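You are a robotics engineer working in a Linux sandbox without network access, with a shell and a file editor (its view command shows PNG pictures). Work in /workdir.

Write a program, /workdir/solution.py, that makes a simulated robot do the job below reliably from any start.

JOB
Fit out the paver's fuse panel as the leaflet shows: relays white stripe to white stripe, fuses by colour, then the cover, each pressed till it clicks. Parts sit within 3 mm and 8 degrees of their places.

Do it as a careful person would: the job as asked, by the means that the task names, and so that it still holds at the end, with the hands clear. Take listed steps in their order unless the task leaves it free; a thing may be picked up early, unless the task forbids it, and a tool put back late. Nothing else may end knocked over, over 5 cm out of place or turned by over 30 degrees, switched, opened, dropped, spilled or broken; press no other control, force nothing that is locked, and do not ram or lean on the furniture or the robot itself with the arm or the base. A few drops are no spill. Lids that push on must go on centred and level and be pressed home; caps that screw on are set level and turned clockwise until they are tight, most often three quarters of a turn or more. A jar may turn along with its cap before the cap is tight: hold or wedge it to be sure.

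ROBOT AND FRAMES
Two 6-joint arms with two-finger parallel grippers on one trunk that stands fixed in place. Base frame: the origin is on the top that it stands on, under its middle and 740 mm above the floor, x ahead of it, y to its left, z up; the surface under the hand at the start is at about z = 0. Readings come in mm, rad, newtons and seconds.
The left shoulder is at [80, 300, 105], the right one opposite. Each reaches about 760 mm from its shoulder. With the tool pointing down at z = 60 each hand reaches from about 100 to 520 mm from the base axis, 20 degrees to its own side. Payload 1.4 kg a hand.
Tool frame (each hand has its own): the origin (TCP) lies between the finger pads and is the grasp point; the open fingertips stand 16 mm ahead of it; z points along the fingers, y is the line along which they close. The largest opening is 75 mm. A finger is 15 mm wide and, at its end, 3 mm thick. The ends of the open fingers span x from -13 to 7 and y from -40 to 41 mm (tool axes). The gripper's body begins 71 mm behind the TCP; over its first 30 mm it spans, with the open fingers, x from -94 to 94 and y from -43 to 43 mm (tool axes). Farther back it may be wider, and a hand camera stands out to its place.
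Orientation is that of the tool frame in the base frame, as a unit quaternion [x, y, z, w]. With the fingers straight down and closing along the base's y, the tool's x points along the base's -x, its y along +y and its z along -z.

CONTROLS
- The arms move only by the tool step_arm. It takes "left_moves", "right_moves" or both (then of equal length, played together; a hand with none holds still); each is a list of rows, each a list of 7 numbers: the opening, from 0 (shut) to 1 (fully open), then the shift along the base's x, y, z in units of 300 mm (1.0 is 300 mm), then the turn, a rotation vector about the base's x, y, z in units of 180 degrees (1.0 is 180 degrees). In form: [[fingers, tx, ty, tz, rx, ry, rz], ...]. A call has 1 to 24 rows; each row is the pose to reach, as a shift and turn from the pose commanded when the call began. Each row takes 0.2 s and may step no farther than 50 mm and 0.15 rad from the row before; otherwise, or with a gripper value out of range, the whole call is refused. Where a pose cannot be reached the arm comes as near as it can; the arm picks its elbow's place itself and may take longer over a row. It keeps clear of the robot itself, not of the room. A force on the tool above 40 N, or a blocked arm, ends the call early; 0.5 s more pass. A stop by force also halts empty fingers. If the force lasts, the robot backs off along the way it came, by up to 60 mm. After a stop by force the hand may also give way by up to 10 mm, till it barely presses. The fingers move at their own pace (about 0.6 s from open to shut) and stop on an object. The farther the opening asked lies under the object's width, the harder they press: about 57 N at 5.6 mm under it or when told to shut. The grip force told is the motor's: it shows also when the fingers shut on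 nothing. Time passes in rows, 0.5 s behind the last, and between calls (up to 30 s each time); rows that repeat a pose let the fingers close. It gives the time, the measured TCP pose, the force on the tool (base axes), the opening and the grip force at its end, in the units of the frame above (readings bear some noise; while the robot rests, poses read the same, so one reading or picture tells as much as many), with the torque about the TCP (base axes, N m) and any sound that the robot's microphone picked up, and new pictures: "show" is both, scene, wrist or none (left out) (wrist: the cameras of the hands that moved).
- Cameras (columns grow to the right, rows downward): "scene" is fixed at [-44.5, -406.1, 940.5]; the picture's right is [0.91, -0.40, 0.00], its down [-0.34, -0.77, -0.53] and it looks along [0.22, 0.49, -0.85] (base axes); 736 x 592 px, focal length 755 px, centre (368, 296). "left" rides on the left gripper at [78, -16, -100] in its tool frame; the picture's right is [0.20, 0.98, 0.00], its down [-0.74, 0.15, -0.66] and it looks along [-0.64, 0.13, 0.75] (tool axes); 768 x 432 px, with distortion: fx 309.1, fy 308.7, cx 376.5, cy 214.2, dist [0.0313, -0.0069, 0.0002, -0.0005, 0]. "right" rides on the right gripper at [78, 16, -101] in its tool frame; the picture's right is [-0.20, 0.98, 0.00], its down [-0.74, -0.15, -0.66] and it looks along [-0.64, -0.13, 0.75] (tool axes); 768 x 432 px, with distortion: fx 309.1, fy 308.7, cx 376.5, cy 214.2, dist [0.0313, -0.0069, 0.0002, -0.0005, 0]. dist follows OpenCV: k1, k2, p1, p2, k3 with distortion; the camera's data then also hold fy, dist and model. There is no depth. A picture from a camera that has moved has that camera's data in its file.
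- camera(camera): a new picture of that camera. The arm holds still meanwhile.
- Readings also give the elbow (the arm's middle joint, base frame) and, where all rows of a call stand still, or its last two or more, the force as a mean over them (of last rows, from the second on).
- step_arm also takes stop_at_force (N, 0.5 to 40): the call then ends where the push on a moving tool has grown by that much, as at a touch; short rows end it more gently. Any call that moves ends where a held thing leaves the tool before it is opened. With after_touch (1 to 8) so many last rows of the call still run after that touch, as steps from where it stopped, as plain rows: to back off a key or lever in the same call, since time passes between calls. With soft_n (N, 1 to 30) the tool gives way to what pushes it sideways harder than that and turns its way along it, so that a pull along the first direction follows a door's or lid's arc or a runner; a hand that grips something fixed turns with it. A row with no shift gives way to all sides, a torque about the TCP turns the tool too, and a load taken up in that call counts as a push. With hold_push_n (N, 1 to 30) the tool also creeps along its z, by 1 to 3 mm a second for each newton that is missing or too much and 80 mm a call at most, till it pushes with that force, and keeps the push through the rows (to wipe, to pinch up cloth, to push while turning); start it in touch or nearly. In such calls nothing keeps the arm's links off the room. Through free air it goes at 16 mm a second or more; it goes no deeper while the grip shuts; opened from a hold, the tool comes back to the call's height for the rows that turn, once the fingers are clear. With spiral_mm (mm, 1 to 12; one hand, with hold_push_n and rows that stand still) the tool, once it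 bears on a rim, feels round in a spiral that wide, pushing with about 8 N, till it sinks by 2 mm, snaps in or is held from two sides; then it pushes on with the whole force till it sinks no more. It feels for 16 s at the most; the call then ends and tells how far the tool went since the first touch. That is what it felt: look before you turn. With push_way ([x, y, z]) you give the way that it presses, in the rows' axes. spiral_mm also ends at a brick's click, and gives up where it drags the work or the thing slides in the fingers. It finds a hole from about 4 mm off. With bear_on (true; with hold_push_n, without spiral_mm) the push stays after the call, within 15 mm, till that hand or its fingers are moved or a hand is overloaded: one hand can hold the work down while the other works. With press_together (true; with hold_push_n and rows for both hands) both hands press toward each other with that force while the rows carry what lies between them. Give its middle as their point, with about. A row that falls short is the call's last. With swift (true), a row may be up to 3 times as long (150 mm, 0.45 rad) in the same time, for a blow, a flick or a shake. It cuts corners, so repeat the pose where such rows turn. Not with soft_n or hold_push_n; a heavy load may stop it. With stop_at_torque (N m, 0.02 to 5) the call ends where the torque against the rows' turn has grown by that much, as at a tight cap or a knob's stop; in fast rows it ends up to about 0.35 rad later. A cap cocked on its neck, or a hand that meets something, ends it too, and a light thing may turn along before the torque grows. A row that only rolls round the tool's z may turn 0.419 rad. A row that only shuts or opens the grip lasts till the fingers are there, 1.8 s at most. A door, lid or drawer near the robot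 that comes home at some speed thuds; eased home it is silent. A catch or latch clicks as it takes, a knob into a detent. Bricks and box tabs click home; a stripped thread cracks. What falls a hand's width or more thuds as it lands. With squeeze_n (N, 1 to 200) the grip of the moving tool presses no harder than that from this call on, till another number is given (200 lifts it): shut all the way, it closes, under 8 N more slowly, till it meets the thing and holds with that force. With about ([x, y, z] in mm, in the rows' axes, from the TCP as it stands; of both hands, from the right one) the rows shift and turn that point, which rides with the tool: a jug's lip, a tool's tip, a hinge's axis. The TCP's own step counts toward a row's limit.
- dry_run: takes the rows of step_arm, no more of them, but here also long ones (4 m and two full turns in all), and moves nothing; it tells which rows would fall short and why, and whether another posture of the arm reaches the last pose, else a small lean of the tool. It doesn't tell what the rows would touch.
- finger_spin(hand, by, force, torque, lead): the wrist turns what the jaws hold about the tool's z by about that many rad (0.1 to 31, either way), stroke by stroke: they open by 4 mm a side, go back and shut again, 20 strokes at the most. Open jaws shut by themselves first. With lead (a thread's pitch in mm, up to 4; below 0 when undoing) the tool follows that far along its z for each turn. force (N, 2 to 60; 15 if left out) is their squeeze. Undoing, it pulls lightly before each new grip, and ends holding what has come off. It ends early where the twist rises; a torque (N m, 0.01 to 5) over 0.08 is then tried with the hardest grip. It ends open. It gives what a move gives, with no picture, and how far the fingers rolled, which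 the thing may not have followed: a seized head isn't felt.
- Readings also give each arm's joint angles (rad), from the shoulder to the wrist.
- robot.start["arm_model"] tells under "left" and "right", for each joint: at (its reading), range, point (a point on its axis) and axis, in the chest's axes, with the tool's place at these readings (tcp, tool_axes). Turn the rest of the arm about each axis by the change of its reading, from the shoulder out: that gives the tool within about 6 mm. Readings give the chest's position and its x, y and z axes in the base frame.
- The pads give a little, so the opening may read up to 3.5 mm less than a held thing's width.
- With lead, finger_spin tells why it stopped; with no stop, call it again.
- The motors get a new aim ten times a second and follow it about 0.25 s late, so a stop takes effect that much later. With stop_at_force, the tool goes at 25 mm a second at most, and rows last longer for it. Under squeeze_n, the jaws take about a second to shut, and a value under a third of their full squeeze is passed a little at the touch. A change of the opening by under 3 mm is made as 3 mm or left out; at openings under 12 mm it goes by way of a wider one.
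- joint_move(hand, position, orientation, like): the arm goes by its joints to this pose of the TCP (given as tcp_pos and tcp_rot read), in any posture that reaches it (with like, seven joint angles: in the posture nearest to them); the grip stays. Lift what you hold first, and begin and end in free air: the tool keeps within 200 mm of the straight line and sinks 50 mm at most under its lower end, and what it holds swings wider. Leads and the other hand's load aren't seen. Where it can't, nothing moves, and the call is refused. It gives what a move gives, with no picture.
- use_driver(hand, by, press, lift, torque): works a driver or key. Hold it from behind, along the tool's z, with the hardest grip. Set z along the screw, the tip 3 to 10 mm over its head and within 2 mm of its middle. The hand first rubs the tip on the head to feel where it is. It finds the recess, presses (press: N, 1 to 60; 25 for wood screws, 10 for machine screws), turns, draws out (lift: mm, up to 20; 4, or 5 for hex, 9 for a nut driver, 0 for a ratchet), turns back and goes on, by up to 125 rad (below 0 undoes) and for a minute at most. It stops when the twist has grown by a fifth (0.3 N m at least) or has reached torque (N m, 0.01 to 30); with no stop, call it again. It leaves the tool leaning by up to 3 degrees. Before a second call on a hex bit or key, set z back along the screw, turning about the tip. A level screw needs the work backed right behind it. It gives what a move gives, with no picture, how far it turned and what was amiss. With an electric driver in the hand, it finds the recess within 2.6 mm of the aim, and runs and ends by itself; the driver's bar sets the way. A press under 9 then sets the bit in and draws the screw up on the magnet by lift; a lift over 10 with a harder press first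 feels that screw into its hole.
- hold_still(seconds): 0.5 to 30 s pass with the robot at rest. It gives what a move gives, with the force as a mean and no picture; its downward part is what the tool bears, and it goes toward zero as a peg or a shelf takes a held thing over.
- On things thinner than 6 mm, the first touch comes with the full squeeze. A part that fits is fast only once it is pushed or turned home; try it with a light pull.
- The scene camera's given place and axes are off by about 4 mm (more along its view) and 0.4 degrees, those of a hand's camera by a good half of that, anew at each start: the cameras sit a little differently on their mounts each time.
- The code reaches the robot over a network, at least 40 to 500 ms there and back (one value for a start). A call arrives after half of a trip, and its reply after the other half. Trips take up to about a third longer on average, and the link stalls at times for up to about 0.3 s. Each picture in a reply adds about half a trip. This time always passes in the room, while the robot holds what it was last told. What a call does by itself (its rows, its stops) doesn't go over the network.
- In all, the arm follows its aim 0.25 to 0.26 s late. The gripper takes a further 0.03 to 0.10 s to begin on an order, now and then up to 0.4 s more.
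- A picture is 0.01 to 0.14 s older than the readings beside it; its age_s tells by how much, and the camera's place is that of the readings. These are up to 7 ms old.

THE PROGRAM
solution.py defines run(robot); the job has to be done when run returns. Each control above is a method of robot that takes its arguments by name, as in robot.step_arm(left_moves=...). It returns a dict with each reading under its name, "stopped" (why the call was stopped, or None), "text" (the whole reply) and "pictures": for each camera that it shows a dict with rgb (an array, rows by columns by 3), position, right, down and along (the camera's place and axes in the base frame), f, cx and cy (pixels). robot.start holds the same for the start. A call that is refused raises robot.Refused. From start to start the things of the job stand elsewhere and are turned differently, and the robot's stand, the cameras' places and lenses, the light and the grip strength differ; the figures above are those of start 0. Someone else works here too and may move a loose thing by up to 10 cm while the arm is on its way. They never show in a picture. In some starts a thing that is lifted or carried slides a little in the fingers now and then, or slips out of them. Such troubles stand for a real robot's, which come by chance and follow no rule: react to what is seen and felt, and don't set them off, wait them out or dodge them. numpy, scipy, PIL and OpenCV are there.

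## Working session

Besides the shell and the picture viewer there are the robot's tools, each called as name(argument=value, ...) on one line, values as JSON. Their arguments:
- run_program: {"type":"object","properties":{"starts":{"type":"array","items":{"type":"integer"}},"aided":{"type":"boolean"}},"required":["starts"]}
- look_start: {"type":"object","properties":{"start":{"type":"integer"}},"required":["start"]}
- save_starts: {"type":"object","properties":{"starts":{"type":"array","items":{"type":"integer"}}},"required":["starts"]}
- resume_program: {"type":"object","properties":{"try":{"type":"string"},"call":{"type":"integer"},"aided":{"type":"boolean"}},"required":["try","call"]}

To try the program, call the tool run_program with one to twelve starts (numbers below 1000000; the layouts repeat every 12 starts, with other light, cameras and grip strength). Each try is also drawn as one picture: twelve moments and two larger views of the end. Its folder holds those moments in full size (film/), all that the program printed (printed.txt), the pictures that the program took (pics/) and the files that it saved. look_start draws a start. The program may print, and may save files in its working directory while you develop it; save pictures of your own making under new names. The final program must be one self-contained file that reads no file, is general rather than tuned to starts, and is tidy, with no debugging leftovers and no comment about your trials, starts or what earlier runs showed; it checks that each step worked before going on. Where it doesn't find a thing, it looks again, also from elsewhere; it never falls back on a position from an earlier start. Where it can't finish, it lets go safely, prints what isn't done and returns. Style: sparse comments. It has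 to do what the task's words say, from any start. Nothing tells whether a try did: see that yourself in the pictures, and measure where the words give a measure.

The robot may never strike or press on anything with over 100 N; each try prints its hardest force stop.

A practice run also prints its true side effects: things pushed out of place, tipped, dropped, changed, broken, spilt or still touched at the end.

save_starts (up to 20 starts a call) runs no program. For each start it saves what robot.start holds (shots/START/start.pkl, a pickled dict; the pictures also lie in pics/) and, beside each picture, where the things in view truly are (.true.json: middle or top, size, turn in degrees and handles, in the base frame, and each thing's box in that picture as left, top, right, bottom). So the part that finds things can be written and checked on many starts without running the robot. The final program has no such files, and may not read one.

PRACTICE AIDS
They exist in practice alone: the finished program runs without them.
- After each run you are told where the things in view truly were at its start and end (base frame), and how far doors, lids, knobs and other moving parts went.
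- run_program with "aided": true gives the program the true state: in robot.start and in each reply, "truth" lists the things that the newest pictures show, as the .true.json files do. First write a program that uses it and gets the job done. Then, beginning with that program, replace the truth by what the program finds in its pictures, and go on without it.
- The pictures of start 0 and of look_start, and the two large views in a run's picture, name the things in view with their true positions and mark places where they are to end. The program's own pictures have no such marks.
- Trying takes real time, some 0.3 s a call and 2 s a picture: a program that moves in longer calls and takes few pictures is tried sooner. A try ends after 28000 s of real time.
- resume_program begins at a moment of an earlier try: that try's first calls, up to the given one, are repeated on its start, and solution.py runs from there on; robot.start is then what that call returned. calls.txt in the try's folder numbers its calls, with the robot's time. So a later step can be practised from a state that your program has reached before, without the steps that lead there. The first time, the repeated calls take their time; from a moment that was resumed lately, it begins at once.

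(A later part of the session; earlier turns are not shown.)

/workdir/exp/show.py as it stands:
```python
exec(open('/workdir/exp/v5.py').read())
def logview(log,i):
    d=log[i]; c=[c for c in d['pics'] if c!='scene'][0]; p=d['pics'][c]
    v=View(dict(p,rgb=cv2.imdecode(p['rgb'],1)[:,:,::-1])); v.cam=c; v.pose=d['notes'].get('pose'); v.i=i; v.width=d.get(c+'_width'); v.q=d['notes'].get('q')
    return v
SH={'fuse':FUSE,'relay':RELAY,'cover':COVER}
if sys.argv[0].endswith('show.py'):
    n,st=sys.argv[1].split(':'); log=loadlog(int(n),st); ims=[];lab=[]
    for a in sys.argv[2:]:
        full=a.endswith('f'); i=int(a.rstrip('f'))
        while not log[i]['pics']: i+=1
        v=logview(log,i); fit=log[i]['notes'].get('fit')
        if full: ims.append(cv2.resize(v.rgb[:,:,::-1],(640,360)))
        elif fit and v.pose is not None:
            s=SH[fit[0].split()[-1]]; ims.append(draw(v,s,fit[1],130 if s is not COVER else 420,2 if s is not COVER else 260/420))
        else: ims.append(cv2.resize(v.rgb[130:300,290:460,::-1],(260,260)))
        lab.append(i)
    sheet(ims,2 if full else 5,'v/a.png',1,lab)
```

```bash
cd /workdir && awk -F'[][]' '$2>=107 && $2<=160' runs/019_start45/say.txt | cut -c1-200
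```

```text
[107] sight right reach 1.38 [-0.01 -0.3  -0.3  -0.   -0.21 -0.04]
[107]   way round 314.20 [314. 314. 264.]
[107]   way round 314.98 [315. 315. 265.]
[107] measure yellow fuse 4.90 lean 12 [-4.   0.2 12. ] [0.96 0.96 1.01] err [-0.5  0.4 -0.4] tilt 10/10
[107] == yellow fuse insert right 0.04 [  0. -40.  69.] tilt 12 t=244
[109] sight right reach 1.05 [-0.36  0.34 -0.43 -0.19 -0.12  0.07]
[109]   way round 265.46 [265. 265. 259.]
[109]   way round 265.46 [265. 265. 259.]
[109] measure yellow fuse 1.91 lean 11 [-4.5 -0.1 13.5] [0.8  0.93 1.  ] err [ 0.6  1.3 -1.6] tilt 1/1
[111]   down 30.40 [-0.5   0.54 -1.69 -0.06  0.23  0.06]
[112]   down 17.40 [-0.44 -1.2  -0.8  -0.28  0.17 -0.02]
[113] sight right reach 0.99 [-0.25  0.33  0.15  0.01 -0.14  0.08]
[113]   way round 262.97 [263. 263. 250.]
[113]   way round 262.97 [263. 263. 250.]
[113] measure yellow fuse 1.15 lean 11 [-5.1 -0.3 14.4] [0.79 0.92 1.  ] err [ 0.1  1.8 -2.3] tilt 1/1
[117]   down 14.90 [-0.16  0.18  0.33 -0.15  0.07  0.08]
[119]   push 4 [-1.59 -0.83  9.62 -0.31  0.19  0.08] None
[120]   push 8 [-2.43 -0.58  8.94 -0.43  0.28  0.17] None
[121]   push 11 [-2.49 -0.96  8.54 -0.47  0.31  0.15] None
[122]   push 14 [-2.34 -1.02  8.22 -0.39  0.37  0.2 ] None
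[123]   push 17 [-2.97 -1.15  7.56 -0.51  0.4   0.31] None
[124]   push 20 [-3.97 -2.45  5.77 -0.73  0.7   0.29] None
[126]   way round 246.10 [253. 253. 246.]
[126]   way round 246.10 [253. 253. 246.]
[126] measure yellow fuse 0.63 lean 12 [-5.3 -0.4 14.8] [0.72 0.92 1.  ] err [ 0.2  2.3 -2.9] tilt 1/1
[126] inserted False [-1.69 -0.6   9.32 -0.4   0.32  0.41]
[129]   down 17.40 [ 0.32 -0.63 -2.46 -0.18  0.18  0.07]
[130] sight right reach 0.85 [-0.4   0.7  -0.22 -0.04 -0.14  0.05]
[130]   way round 264.42 [264. 264. 249.]
[130]   way round 264.42 [264. 264. 249.]
[130] measure yellow fuse 0.44 lean 12 [-5.5 -0.5 15.1] [0.8  0.92 1.  ] err [ 0.6  1.5 -2.9] tilt 1/0
[133]   down 14.90 [-0.02 -0.05  0.14 -0.12 -0.18 -0.38]
[135]   push 4 [-2.21 -1.85  8.74 -0.25  0.3   0.13] None
[136]   push 8 [-2.73 -1.55  8.47 -0.34  0.35  0.32] None
[137]   push 11 [-2.81 -1.58  8.04 -0.43  0.39  0.31] None
[138]   push 14 [-3.79 -0.8   7.92 -0.44  0.38  0.48] None
[139]   push 17 [-3.98 -1.41  7.11 -0.51  0.55  0.35] None
[140]   push 20 [-5.34 -2.58  5.4  -0.77  0.79  0.46] None
[142]   way round 244.91 [250. 250. 245.]
[142]   way round 244.91 [250. 250. 245.]
[142] measure yellow fuse 0.21 lean 12 [-5.6 -0.5 15.2] [0.72 0.93 1.  ] err [ 0.5  2.6 -3.1] tilt 0/0
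[142] inserted False [-2.37 -1.44  9.15  0.04  0.32  0.15]
[148]   down 15.40 [-0.59 -0.3  -1.26 -0.23 -0.   -0.09]
[150]   push 5 [-6.12 -4.71 -3.79 -1.47  1.64  0.14] None
[151]   push 10 [-17.45 -13.72 -22.22  -4.17   4.26   0.42] None
[152]   push 15 [-17.59 -14.25 -23.86  -3.41   3.6    0.27] None
[153]   push 20 [-19.15 -15.14 -25.46  -3.69   3.86   0.43] None
[154]   push 25 [-19.68 -15.75 -29.1   -4.03   4.36   0.4 ] None
[155]   push 29 [-19.4  -16.37 -29.78  -4.02   4.37   0.29] None
  [156] STOPPED stopped in row 4 (right hand): the force on the tool passed its limit at 40 N (the readings are from after the stop); the commanded pose is now the measured one
[157] pressed False [-18.68 -12.71 -21.86  -0.05   0.07   0.  ]
[159] == yellow fuse take right 0.44 [ -4. -34.  74.] tilt 15 t=319
```

```bash
cd /workdir && cat exp/v5.py | head -40; python3 exp/show.py 19:46 200 208 210 213 224 && cp v/a.png v/b.png && python3 exp/show.py 19:45 100 107 109 113 130 && python3 -c "
import cv2,numpy as np
cv2.imwrite('v/a.png',np.vstack([cv2.imread('v/b.png'),cv2.imread('v/a.png')]))"; grep -h measure runs/019_start*/say.txt | awk '{print $3,$5,$7,$0}' | sed -E 's/ \[[0-9]+\] measure.*lean [-0-9]+//' | cut -c1-120 | head -150
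```

```text
exec(open('/workdir/exp/ds.py').read())
def draw(view,shape,pose,size=120,zoom=2,centre=None):
    c=view.project(apply(pose,shape.middle)) if centre is None else centre
    M=np.array([[zoom,0,size*zoom/2-c[0]*zoom],[0,zoom,size*zoom/2-c[1]*zoom]])
    im=cv2.warpAffine(np.ascontiguousarray(view.rgb[:,:,::-1]),M,(int(size*zoom),)*2,flags=cv2.INTER_CUBIC)
    eye=apply(inv(pose),view.pose[:3,3]); mid=(shape.a+shape.b)/2; s=eye-mid
    vis=((s*shape.front).sum(1)>0)|((s*shape.back).sum(1)>0)
    vis[shape.ends[1]:]&=~pierces(eye-shape.middle,mid[shape.ends[1]:]-shape.middle,shape.half-.3)
    for a,b in zip(shape.a[vis],shape.b[vis]):
        a,b=[(view.project(apply(pose,p))@M[:,:2].T+M[:,2])*16 for p in (a*.75+b*.25,a*.25+b*.75)]
        if max(np.abs(a).max(),np.abs(b).max())<1e5: cv2.line(im,tuple(a.astype(int).tolist()),tuple(b.astype(int).tolist()),(255,0,255),1,cv2.LINE_AA,4)
    return im
def good_views(views,p,n=4):
    out=[]
    for v in views:
        if (p-v.pose[:3,3])@v.pose[:3,2]<40: continue
        if v.sees(v.project(p+corners((-12,-12,0),(12,12,0)))).all() and not Room(PANEL[:3]).hides(v.pose[:3,3],p[None])[0]: out.append(v)
    return sorted(out,key=lambda v:norm(v.pose[:3,3]-p)/unit(v.pose[:3,3]-p)[2]**.5)[:n]
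def lying(shape,p,yaws,rests):
    out=[]
    for R in rests:
        for yaw in yaws:
            Q=rz(yaw)@R; out.append(frame(Q,p-Q@shape.middle))
    return np.array(out)
if __name__=='__main__' and sys.argv[0].endswith('v5.py'):
  ims=[];fits=[]
  for st in map(int,sys.argv[1:]):
    D=load(st)
    for t in D['things']:
        kind=t['name'].split()[-1]
        if kind not in('fuse','relay'): continue
        shape=FUSE if kind=='fuse' else RELAY; p=apply(D['true'],t['centre'])
        vs=good_views(D['views'],p)
        t0=time.time()
        ev=[Evidence(v,shape,t['name'].split()[0],p) for v in vs]
        rests=[rx(90)] if p[2]<20 else [np.eye(3)]
        seeds=np.concatenate([lying(shape,p+(dx,dy,6*(p[2]>20)),range(0,360,15),rests) for dx in (-6,-3,0,3,6) for dy in (-6,-3,0,3,6)])
        res=[refine(ev,s,(2,2,2,6,6,6)) for s in best_seeds(ev,seeds,3,2.)]
        P,r=max(res,key=lambda x:x[1])
        c=apply(P,(0,0,shape.bottom/2))
yellow 4.42 109 [-4.4  0.3 18.8] [0.74 0.5  1.  ] err [ 1.2  0.7 -0.1] tilt 54/49
yellow 5.71 23 [-4.6  0.4 11.6] [0.93 0.98 1.03] err [-1.3  0.2  0.7] tilt 20/22
yellow 1.97 23 [-5.7  0.3 13. ] [0.93 1.   1.  ] err [-0.4 -0.4 -0.2] tilt 1/2
yellow 0.09 23 [-5.7  0.3 13. ] [0.92 1.   1.  ] err [ 0.6 -0.9 -0.9] tilt 0/2
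green 0.73 62 [ 2.2 17.2 13.8] [1.11 1.   1.  ] err [-0.1 -0.4 -1.2] tilt 90/88
green 1.46 88 [-4.2  0.1 13.6] [0.89 1.   1.  ] err [-0.5  0.5  0.1] tilt 40/41
green 4.16 15 [-4.  -0.1 10.9] [0.89 1.   1.01] err [-0.3  0.1  1.1] tilt 13/14
green 0.57 15 [-4.2 -0.  11.3] [0.79 0.95 1.  ] err [-0.3 -0.4  0.1] tilt 0/1
green 0.18 15 [-4.2 -0.1 11.2] [0.66 0.95 1.01] err [-0.1  0.3  0.3] tilt 0/2
blue 1.31 13 [-1.2  0.1  9.2] [0.78 0.92 1.  ] err [ 0.3  0.  -1.8] tilt 1/1
blue 1.28 15 [-1.  -0.2  8.9] [0.74 0.92 1.  ] err [ 0.6  0.2 -0.6] tilt 2/1
yellow 0.94 102 [-2.8  0.2 13.5] [0.66 0.66 1.  ] err [-0.4 -0.8 -0.8] tilt 48/49
yellow 5.07 11 [-4.4 -0.  11.6] [0.97 1.   1.01] err [-1.1  0.3 -0.7] tilt 9/8
yellow 1.52 10 [-4.6  0.  12.8] [0.69 0.92 1.  ] err [ 0.6  1.5 -0.6] tilt 1/1
yellow 0.38 10 [-4.6  0.1 12.6] [0.73 0.92 1.  ] err [ 0.4  0.1 -1.1] tilt 1/1
green 2.59 89 [-4.1  0.2 11.1] [0.74 1.   1.01] err [-0.9  0.  -0.8] tilt 42/42
green 4.43 14 [-2.9  0.4  9.8] [0.84 1.   1.01] err [-0.1  0.1  0.6] tilt 12/14
green 0.95 15 [-3.3 -0.1 10.3] [0.81 0.95 1.  ] err [-0.2 -0.1  0.7] tilt 2/3
green 1.30 17 [-4.  -0.1 11.2] [0.69 0.94 1.  ] err [ 0.3  0.2 -1.7] tilt 2/1
blue 1.64 88 [-2.6  0.1 13. ] [0.76 1.   1.01] err [ 0.5 -0.4 -0.9] tilt 41/41
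blue 4.43 9 [-2.9 -0.2 13. ] [0.95 0.97 1.01] err [ 0.5  0.5 -1.9] tilt 8/7
blue 1.22 8 [-3.2 -0.3 13.7] [0.72 0.91 1.  ] err [ 0.2  2.4 -1.6] tilt 0/0
blue 1.35 13 [-4.4 -0.5 14.1] [0.68 0.89 1.  ] err [-0.   1.8 -2.7] tilt 5/0
yellow 6.47 102 [-0.4 10.8 15.7] [0.72 1.   1.  ] err [ 0.4 -0.4 -0.1] tilt 91/89
yellow 0.70 112 [-0.2 10.7 15.3] [0.71 1.   1.  ] err [-0.4  0.5  0.4] tilt 90/88
yellow 2.30 89 [-5.9 -0.  14.7] [0.73 1.   1.  ] err [ 0.4  0.9 -0.8] tilt 41/41
yellow 4.83 16 [-4.9  0.3 10.6] [0.78 0.92 1.01] err [-0.5  0.1  0.4] tilt 14/14
yellow 1.02 16 [-5.4  0.1 11.3] [0.9  0.94 1.  ] err [ 0.1  0.1 -0.3] tilt 1/1
yellow 0.23 16 [-5.5  0.1 11.4] [0.87 0.94 1.  ] err [ 0.   0.2 -0.9] tilt 0/1
green 1.68 89 [-5.   0.  11.7] [0.72 1.   1.  ] err [-1.3  0.9 -0.5] tilt 41/41
green 8.04 16 [-7.   0.4 10.7] [0.82 0.95 1.03] err [ 1.1  0.1 -0.9] tilt 14/14
green 2.66 15 [-5.2 -0.   8.8] [0.81 0.96 1.  ] err [-0.2  0.5  1. ] tilt 0/2
green 0.68 16 [-5.6 -0.1  9.3] [0.7  0.96 1.  ] err [0.  0.7 0.3] tilt 1/1
yellow 2.12 90 [-2.7  0.2 13.9] [0.69 1.   1.01] err [ 1.3 -0.2  0.4] tilt 42/42
yellow 1.71 13 [-0.8 -0.3 11.9] [0.99 1.   0.99] err [-0.5 -0.6  0.5] tilt 9/9
yellow 2.42 12 [-2.  -0.1 13.7] [0.78 0.85 1.  ] err [ 0.2  0.8 -1.8] tilt 1/1
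yellow 0.46 13 [-2.3 -0.  13.9] [0.83 0.85 1.  ] err [-0.3  1.5 -1.7] tilt 1/1
yellow 0.68 12 [-2.   0.1 13.6] [0.63 0.85 1.03] err [-0.4  1.1 -1.3] tilt 1/0
yellow 0.63 13 [-2.3  0.1 14. ] [0.79 0.85 1.  ] err [ 0.   1.5 -2.3] tilt 1/1
green 3.26 -45 [ -3.3 -17.   15.1] [0.96 1.   1.  ] err [-1.5  1.  -2.5] tilt 89/89
green 1.46 89 [-4.6  0.1 12.6] [0.7 1.  1. ] err [ 0.3 -0.7 -0.6] tilt 41/41
green 4.21 20 [-3.3 -0.1 10.2] [0.88 0.99 1.01] err [-0.5  0.1 -0. ] tilt 17/21
green 1.19 23 [-4.3  0.1 10.7] [0.78 0.87 1.  ] err [ 0.1 -0.6 -0.2] tilt 3/4
green 0.67 24 [-4.7  0.1 11.2] [0.71 0.87 1.  ] err [ 0.2  0.1 -0.7] tilt 1/1
blue 1.70 78 [-3.5  0.4 15.7] [0.85 1.   1.01] err [ 0.8 -0.6 -0.1] tilt 46/42
blue 4.84 15 [-5.1  0.3 15.2] [0.9  0.92 1.01] err [ 1.9  0.2 -2. ] tilt 13/11
blue 0.59 13 [-4.6  0.2 15.3] [0.74 0.87 1.  ] err [-0.4  1.8 -2.4] tilt 2/1
blue 0.72 14 [-4.3  0.2 15. ] [0.66 0.87 1.  ] err [ 0.1  1.4 -1.9] tilt 1/0
yellow 0.91 -60 [10.6  0.1 10.1] [0.61 0.66 0.97] err [ 0.3  0.5 -0.1] tilt 90/89
yellow 1.82 89 [-3.8  0.9 13.6] [0.89 0.99 1.  ] err [ 0.2  1.5 -1.7] tilt 41/41
yellow 5.92 17 [-4.5  0.9 13.2] [0.98 0.98 1.01] err [ 0.2  0.9 -1.4] tilt 13/13
yellow 1.06 16 [-4.   0.6 12.4] [0.84 0.11 1.  ] err [ 0.8 -0.7 -0.7] tilt 1/0
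yellow 0.65 16 [-4.   0.7 11.8] [0.84 0.12 1.  ] err [ 0.3 -0.5 -0.1] tilt 0/1
green 2.89 -87 [15.7  0.7 17.9] [0.98 1.   1.01] err [-0.3  2.2 -2.9] tilt 90/88
green 1.36 89 [-4.1  0.5 14. ] [0.89 1.   1.  ] err [ 0.3  1.1 -1.1] tilt 42/41
green 11.16 55 [-4.9  0.6 13.2] [1.03 1.   1.07] err [ 0.2  0.3 -1.4] tilt 54/53
green 1.79 55 [-5.9  0.5 14.7] [1.13 1.   1.01] err [ 1.9  0.4 -2.3] tilt 42/41
green 2.66 6 [-4.4  0.7 12.8] [0.98 0.99 1.01] err [ 0.4  0.6 -0.8] tilt 4/4
green 1.02 6 [-3.9  0.5 12. ] [0.82 1.   1.01] err [ 0.6 -0.8 -0.6] tilt 1/1
green 3.40 -3 [-2.6  0.6 10. ] [0.71 0.98 1.05] err [ 0.5 -1.8  1.8] tilt 9/0
green 3.88 3 [-1.8  1.1  8.7] [0.65 0.98 1.01] err [1.5 0.7 2.8] tilt 7/10
green 6.03 -3 [-4.   1.1 11.8] [0.72 0.97 1.01] err [ 1.2 -3.3 -0.1] tilt 7/3
green 5.15 5 [-2.7  0.9 10.4] [0.85 0.99 1.01] err [0.3 1.8 1.6] tilt 8/9
green 3.22 -3 [-1.9  1.   8.9] [0.71 0.97 1.02] err [ 1.1 -0.8  2.4] tilt 9/1
green 4.00 8 [-2.4  1.3  9.4] [0.69 0.99 1.04] err [1.4 2.7 2.2] tilt 11/10
green 3.95 8 [-4.6  1.5 12.3] [0.65 0.99 0.97] err [ 0.2  0.1 -0.4] tilt 2/2
blue 2.40 117 [-2.9  0.4 16.4] [0.68 0.86 1.02] err [ 0.1  0.1 -0.9] tilt 63/64
blue 20.42 90 [-3.9  0.8 16.7] [0.86 1.   1.25] err [ 0.4  0.3 -1.5] tilt 89/89
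blue 0.45 89 [-4.   0.7 16.6] [0.87 1.   1.  ] err [ 0.6  0.7 -1.7] tilt 41/42
blue 6.84 20 [-6.2  0.9 15.3] [0.92 0.91 1.01] err [ 0.9  0.7 -3.2] tilt 17/16
blue 1.28 19 [-5.5  0.9 14.4] [0.7  0.13 1.01] err [ 1.  -0.7 -1.4] tilt 1/1
blue 11.30 -13 [ 1.7  0.6 20.8] [0.81 0.68 1.06] err [ 0.6 -6.  -7.1] tilt 32/1
blue 11.28 21 [-7.3  0.9 16.4] [0.88 0.99 1.25] err [ 2.3 -0.  -1.9] tilt 22/23
blue 1.98 19 [-5.9  0.7 15.2] [0.68 0.12 1.01] err [ 0.3 -1.5 -1.3] tilt 2/2
blue 2.17 17 [-4.8  0.4 13.5] [0.63 0.57 1.02] err [ 0.5 -0.6 -0.7] tilt 2/0
stopped row (left   [6] STOPPED stopped in row 19 (left hand): the arm was blocked; the commanded pose is now the measur
arm stopped row the left arm stopped: stopped in row 19 (left hand): the arm was blocked; the commanded pose is now the 
stopped row (left   [9] STOPPED stopped in row 4 (left hand): the arm was blocked; the commanded pose is now the measure
yellow 1.01 46 [-4.  17.5 13.2] [1.02 1.   1.  ] err [ 0.7  1.2 -2.4] tilt 89/88
yellow 1.42 89 [-3.8  0.1 13.1] [0.82 1.   1.01] err [-0.   0.9  0.3] tilt 41/41
yellow 3.51 20 [-2.6  0.1 11. ] [0.88 0.94 1.02] err [-1.1  0.7  0.1] tilt 17/20
yellow 1.63 21 [-3.6  0.2 12.3] [0.91 0.93 1.  ] err [-0.6 -0.3 -1.1] tilt 1/3
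yellow 0.26 21 [-3.4  0.1 12.1] [0.97 0.93 1.  ] err [ 0.  -0.2 -0.6] tilt 0/2
green 1.15 89 [-4.2  0.  13.1] [0.88 1.   1.  ] err [0.1 0.2 0.5] tilt 41/41
green 4.70 17 [-3.5 -0.1 11.7] [0.87 0.98 1.  ] err [-0.9  0.1  0.7] tilt 14/15
green 0.51 16 [-3.5 -0.1 11.8] [0.74 0.96 1.  ] err [-0.7  0.7 -0.2] tilt 1/1
green 0.47 17 [-3.6 -0.2 11.9] [0.72 0.97 1.  ] err [-0.2  0.8 -0.1] tilt 1/2
blue 0.98 105 [-2.8 -0.2 15.1] [0.64 0.43 1.01] err [-0.1  0.3  0.6] tilt 50/50
blue 7.97 18 [-6.   0.3 14.8] [0.92 0.96 1.01] err [ 0.8  0.5 -1.1] tilt 15/15
blue 1.36 16 [-5.2  0.1 14. ] [0.8  0.92 1.  ] err [ 0.  -0.5 -0.3] tilt 3/1
blue 2.96 17 [-3.7 -0.2 12. ] [0.76 0.93 1.  ] err [-0.6  2.3  0.7] tilt 1/1
yellow 1.52 -91 [11.  -0.2 12.3] [0.8 1.  1. ] err [ 0.1  0.9 -0.2] tilt 93/92
yellow 1.91 88 [-4.8  0.1 13.6] [0.71 1.   1.01] err [ 1.3 -0.9 -0.8] tilt 41/41
yellow 5.39 17 [-4.5  0.5 11.7] [0.88 0.98 1.02] err [-0.9 -0.1 -0.9] tilt 14/13
yellow 0.98 15 [-4.8  0.5 12.1] [0.89 0.96 1.  ] err [ 0.5 -0.8 -1.4] tilt 1/1
yellow 0.69 15 [-4.4  0.3 11.6] [0.88 0.97 1.  ] err [ 0.1 -0.3 -0.2] tilt 0/1
green 2.46 88 [-4.8  0.  13.1] [0.67 1.   1.03] err [ 0.1 -0.5 -1.2] tilt 40/41
green 5.51 17 [-4.5  0.1 11.5] [0.88 1.   1.02] err [-0.5  0.3 -0.4] tilt 14/14
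green 1.53 15 [-3.4  0.  10.5] [0.79 0.93 1.  ] err [-0.4  1.1  0.2] tilt 2/0
green 1.00 16 [-4.  -0.1 11.2] [0.69 0.94 1.  ] err [-0.3  0.1  0. ] tilt 1/1
blue 5.52 81 [-5.1  0.  15. ] [0.8  1.   1.03] err [ 0.9 -0.1 -0.5] tilt 44/44
blue 6.01 12 [-6.2  0.1 13.4] [0.9  0.94 1.02] err [ 0.6  0.1 -2. ] tilt 10/11
blue 0.56 14 [-6.3  0.2 13.4] [0.79 0.91 1.  ] err [ 0.   0.9 -0.9] tilt 2/2
blue 1.22 13 [-6.4  0.1 14.4] [0.64 0.9  1.  ] err [-0.4  1.5 -2.5] tilt 1/1
blue 0.49 14 [-6.8 -0.1 14.7] [0.64 0.91 1.  ] err [-0.5  3.  -2.4] tilt 1/1
blue 0.50 14 [-7.  -0.2 15.1] [0.67 0.89 1.02] err [-0.   2.  -2.2] tilt 0/1
yellow 1.78 88 [-4.5  0.1 14.2] [0.72 1.   1.  ] err [ 1.  -0.4 -0.2] tilt 41/41
yellow 2.12 10 [-2.4 -0.2  9.5] [0.91 0.99 1.01] err [-2.1 -0.2  1.7] tilt 8/9
yellow 1.45 10 [-3.3 -0.1 10.5] [0.9  0.93 1.  ] err [-0.4  0.5  0.9] tilt 1/2
yellow 0.65 10 [-3.6 -0.1 11. ] [0.87 0.94 1.  ] err [-0.   0.2 -0.2] tilt 0/1
green 1.99 104 [-19.    0.5  21. ] [0.8  1.   1.01] err [ 1.6  0.1 -1.5] tilt 89/89
green 1.96 88 [-5.3 -0.1 13.6] [0.73 1.   1.  ] err [ 1.  -0.  -0.2] tilt 41/41
green 5.01 9 [-4.1  0.  10.6] [0.94 1.   1.  ] err [-1.3  0.4  0.1] tilt 7/7
green 1.03 8 [-3.5  0.2 10. ] [0.75 0.93 1.  ] err [-0.1  0.7  1. ] tilt 1/0
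green 0.20 8 [-3.6  0.1 10. ] [0.68 0.93 1.  ] err [0.5 0.5 1.2] tilt 0/1
blue 1.77 88 [-3.9  0.  14.7] [0.71 0.99 1.  ] err [ 1.5 -1.  -0.6] tilt 41/41
blue 7.06 13 [-5.7  0.2 14.9] [0.85 0.84 1.01] err [ 1.4  0.3 -2.6] tilt 11/9
blue 0.65 11 [-5.2 -0.1 14.8] [0.72 0.81 1.  ] err [-0.2  2.2 -3. ] tilt 1/1
blue 7.51 -12 [ 1.7  0.1 16.2] [0.77 1.   1.11] err [-0.4  2.9 -4.3] tilt 23/1
blue 11.62 -9 [-5.  -0.4 25.5] [0.59 0.99 1.08] err [ 8.3 10.6 -5. ] tilt 51/31
blue 0.12 -9 [-5.  -0.5 25.5] [0.58 0.96 1.  ] err [ 8.7 10.6 -4.7] tilt 51/31
blue 6.13 -88 [-2.7 -0.7 17.1] [0.64 0.94 1.01] err [-0.   4.3 -5.4] tilt 89/89
blue 0.46 -88 [-2.9 -0.9 17.3] [0.6  0.92 1.  ] err [-0.5  4.2 -5.8] tilt 89/89
blue 2.66 90 [-5.6  0.3 14.2] [0.67 0.99 1.  ] err [ 1.1  0.  -0.9] tilt 42/41
blue 7.75 14 [-6.5  0.3 12.9] [0.83 0.84 1.01] err [ 1.5  0.2 -2. ] tilt 12/10
yellow 1.49 88 [-4.   0.1 13.2] [0.77 1.   1.01] err [ 0.4 -1.  -0.9] tilt 40/41
yellow 4.90 12 [-4.   0.2 12. ] [0.96 0.96 1.01] err [-0.5  0.4 -0.4] tilt 10/10
yellow 1.91 11 [-4.5 -0.1 13.5] [0.8  0.93 1.  ] err [ 0.6  1.3 -1.6] tilt 1/1
yellow 1.15 11 [-5.1 -0.3 14.4] [0.79 0.92 1.  ] err [ 0.1  1.8 -2.3] tilt 1/1
yellow 0.63 12 [-5.3 -0.4 14.8] [0.72 0.92 1.  ] err [ 0.2  2.3 -2.9] tilt 1/1
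yellow 0.44 12 [-5.5 -0.5 15.1] [0.8  0.92 1.  ] err [ 0.6  1.5 -2.9] tilt 1/0
yellow 0.21 12 [-5.6 -0.5 15.2] [0.72 0.93 1.  ] err [ 0.5  2.6 -3.1] tilt 0/0
stopped row (right   [156] STOPPED stopped in row 4 (right hand): the force on the tool passed its limit at 40 N (the re
yellow 4.47 87 [-5.   0.  13.8] [0.81 1.   1.  ] err [-0.  -0.4 -0.6] tilt 41/42
yellow 4.62 13 [-4.6  0.7 10.5] [0.93 0.96 1.01] err [-1.4  0.7  1. ] tilt 11/12
yellow 3.24 13 [-6.1 -0.  13.2] [0.85 0.92 1.  ] err [ 0.1  0.5 -1.9] tilt 1/2
yellow 0.58 13 [-6.3 -0.1 13.6] [0.85 0.92 1.  ] err [-0.7  1.5 -2.3] tilt 0/1
green 2.57 115 [-6.1  0.2 15.9] [0.82 0.99 1.  ] err [-0.8  0.8 -0.4] tilt 89/89
green 1.57 90 [-0.6  0.2 13. ] [0.7 1.  1. ] err [ 0.2  1.  -0.1] tilt 41/40
green 19.77 65 [-1.1 -0.3 12. ] [1.1  1.   1.22] err [ 0.2  0.1 -0.7] tilt 61/62
green 0.31 65 [-1.3 -0.4 12.1] [0.86 1.   1.  ] err [ 0.8  0.2 -0.5] tilt 42/42
green 1.07 11 [-0.8 -0.3 11.5] [0.91 1.   1.  ] err [-0.8  0.3 -0.1] tilt 7/7
green 1.16 10 [-0.2 -0.3 10.7] [0.72 0.95 1.  ] err [-0.9  0.1  0.2] tilt 3/2
green 2.78 11 [ 1.1 -0.7  8.5] [0.73 0.95 1.02] err [2.3 3.9 3. ] tilt 0/1
yellow 2.64 88 [-18.   -0.6  10.8] [0.7 1.  1. ] err [-0.3  0.2  1.4] tilt 88/88
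yellow 1.07 87 [-3.4 -0.2 11.9] [0.75 1.   1.01] err [0.7 0.3 0.1] tilt 39/41
yellow 4.04 7 [-1.6  0.  10.8] [0.95 1.   1.  ] err [-1.5 -0.  -0.6] tilt 5/5
yellow 2.06 7 [-2.6 -0.4 12.5] [0.67 0.99 1.03] err [ 0.2  1.3 -1.8] tilt 1/0
yellow 1.20 6 [-3.1 -0.6 13.3] [0.7  0.99 1.  ] err [ 0.1  1.8 -2.7] tilt 1/1
green 2.00 88 [-4.6 -0.1 14. ] [0.74 1.   1.01] err [ 0.4 -0.2 -0.5] tilt 41/42
```

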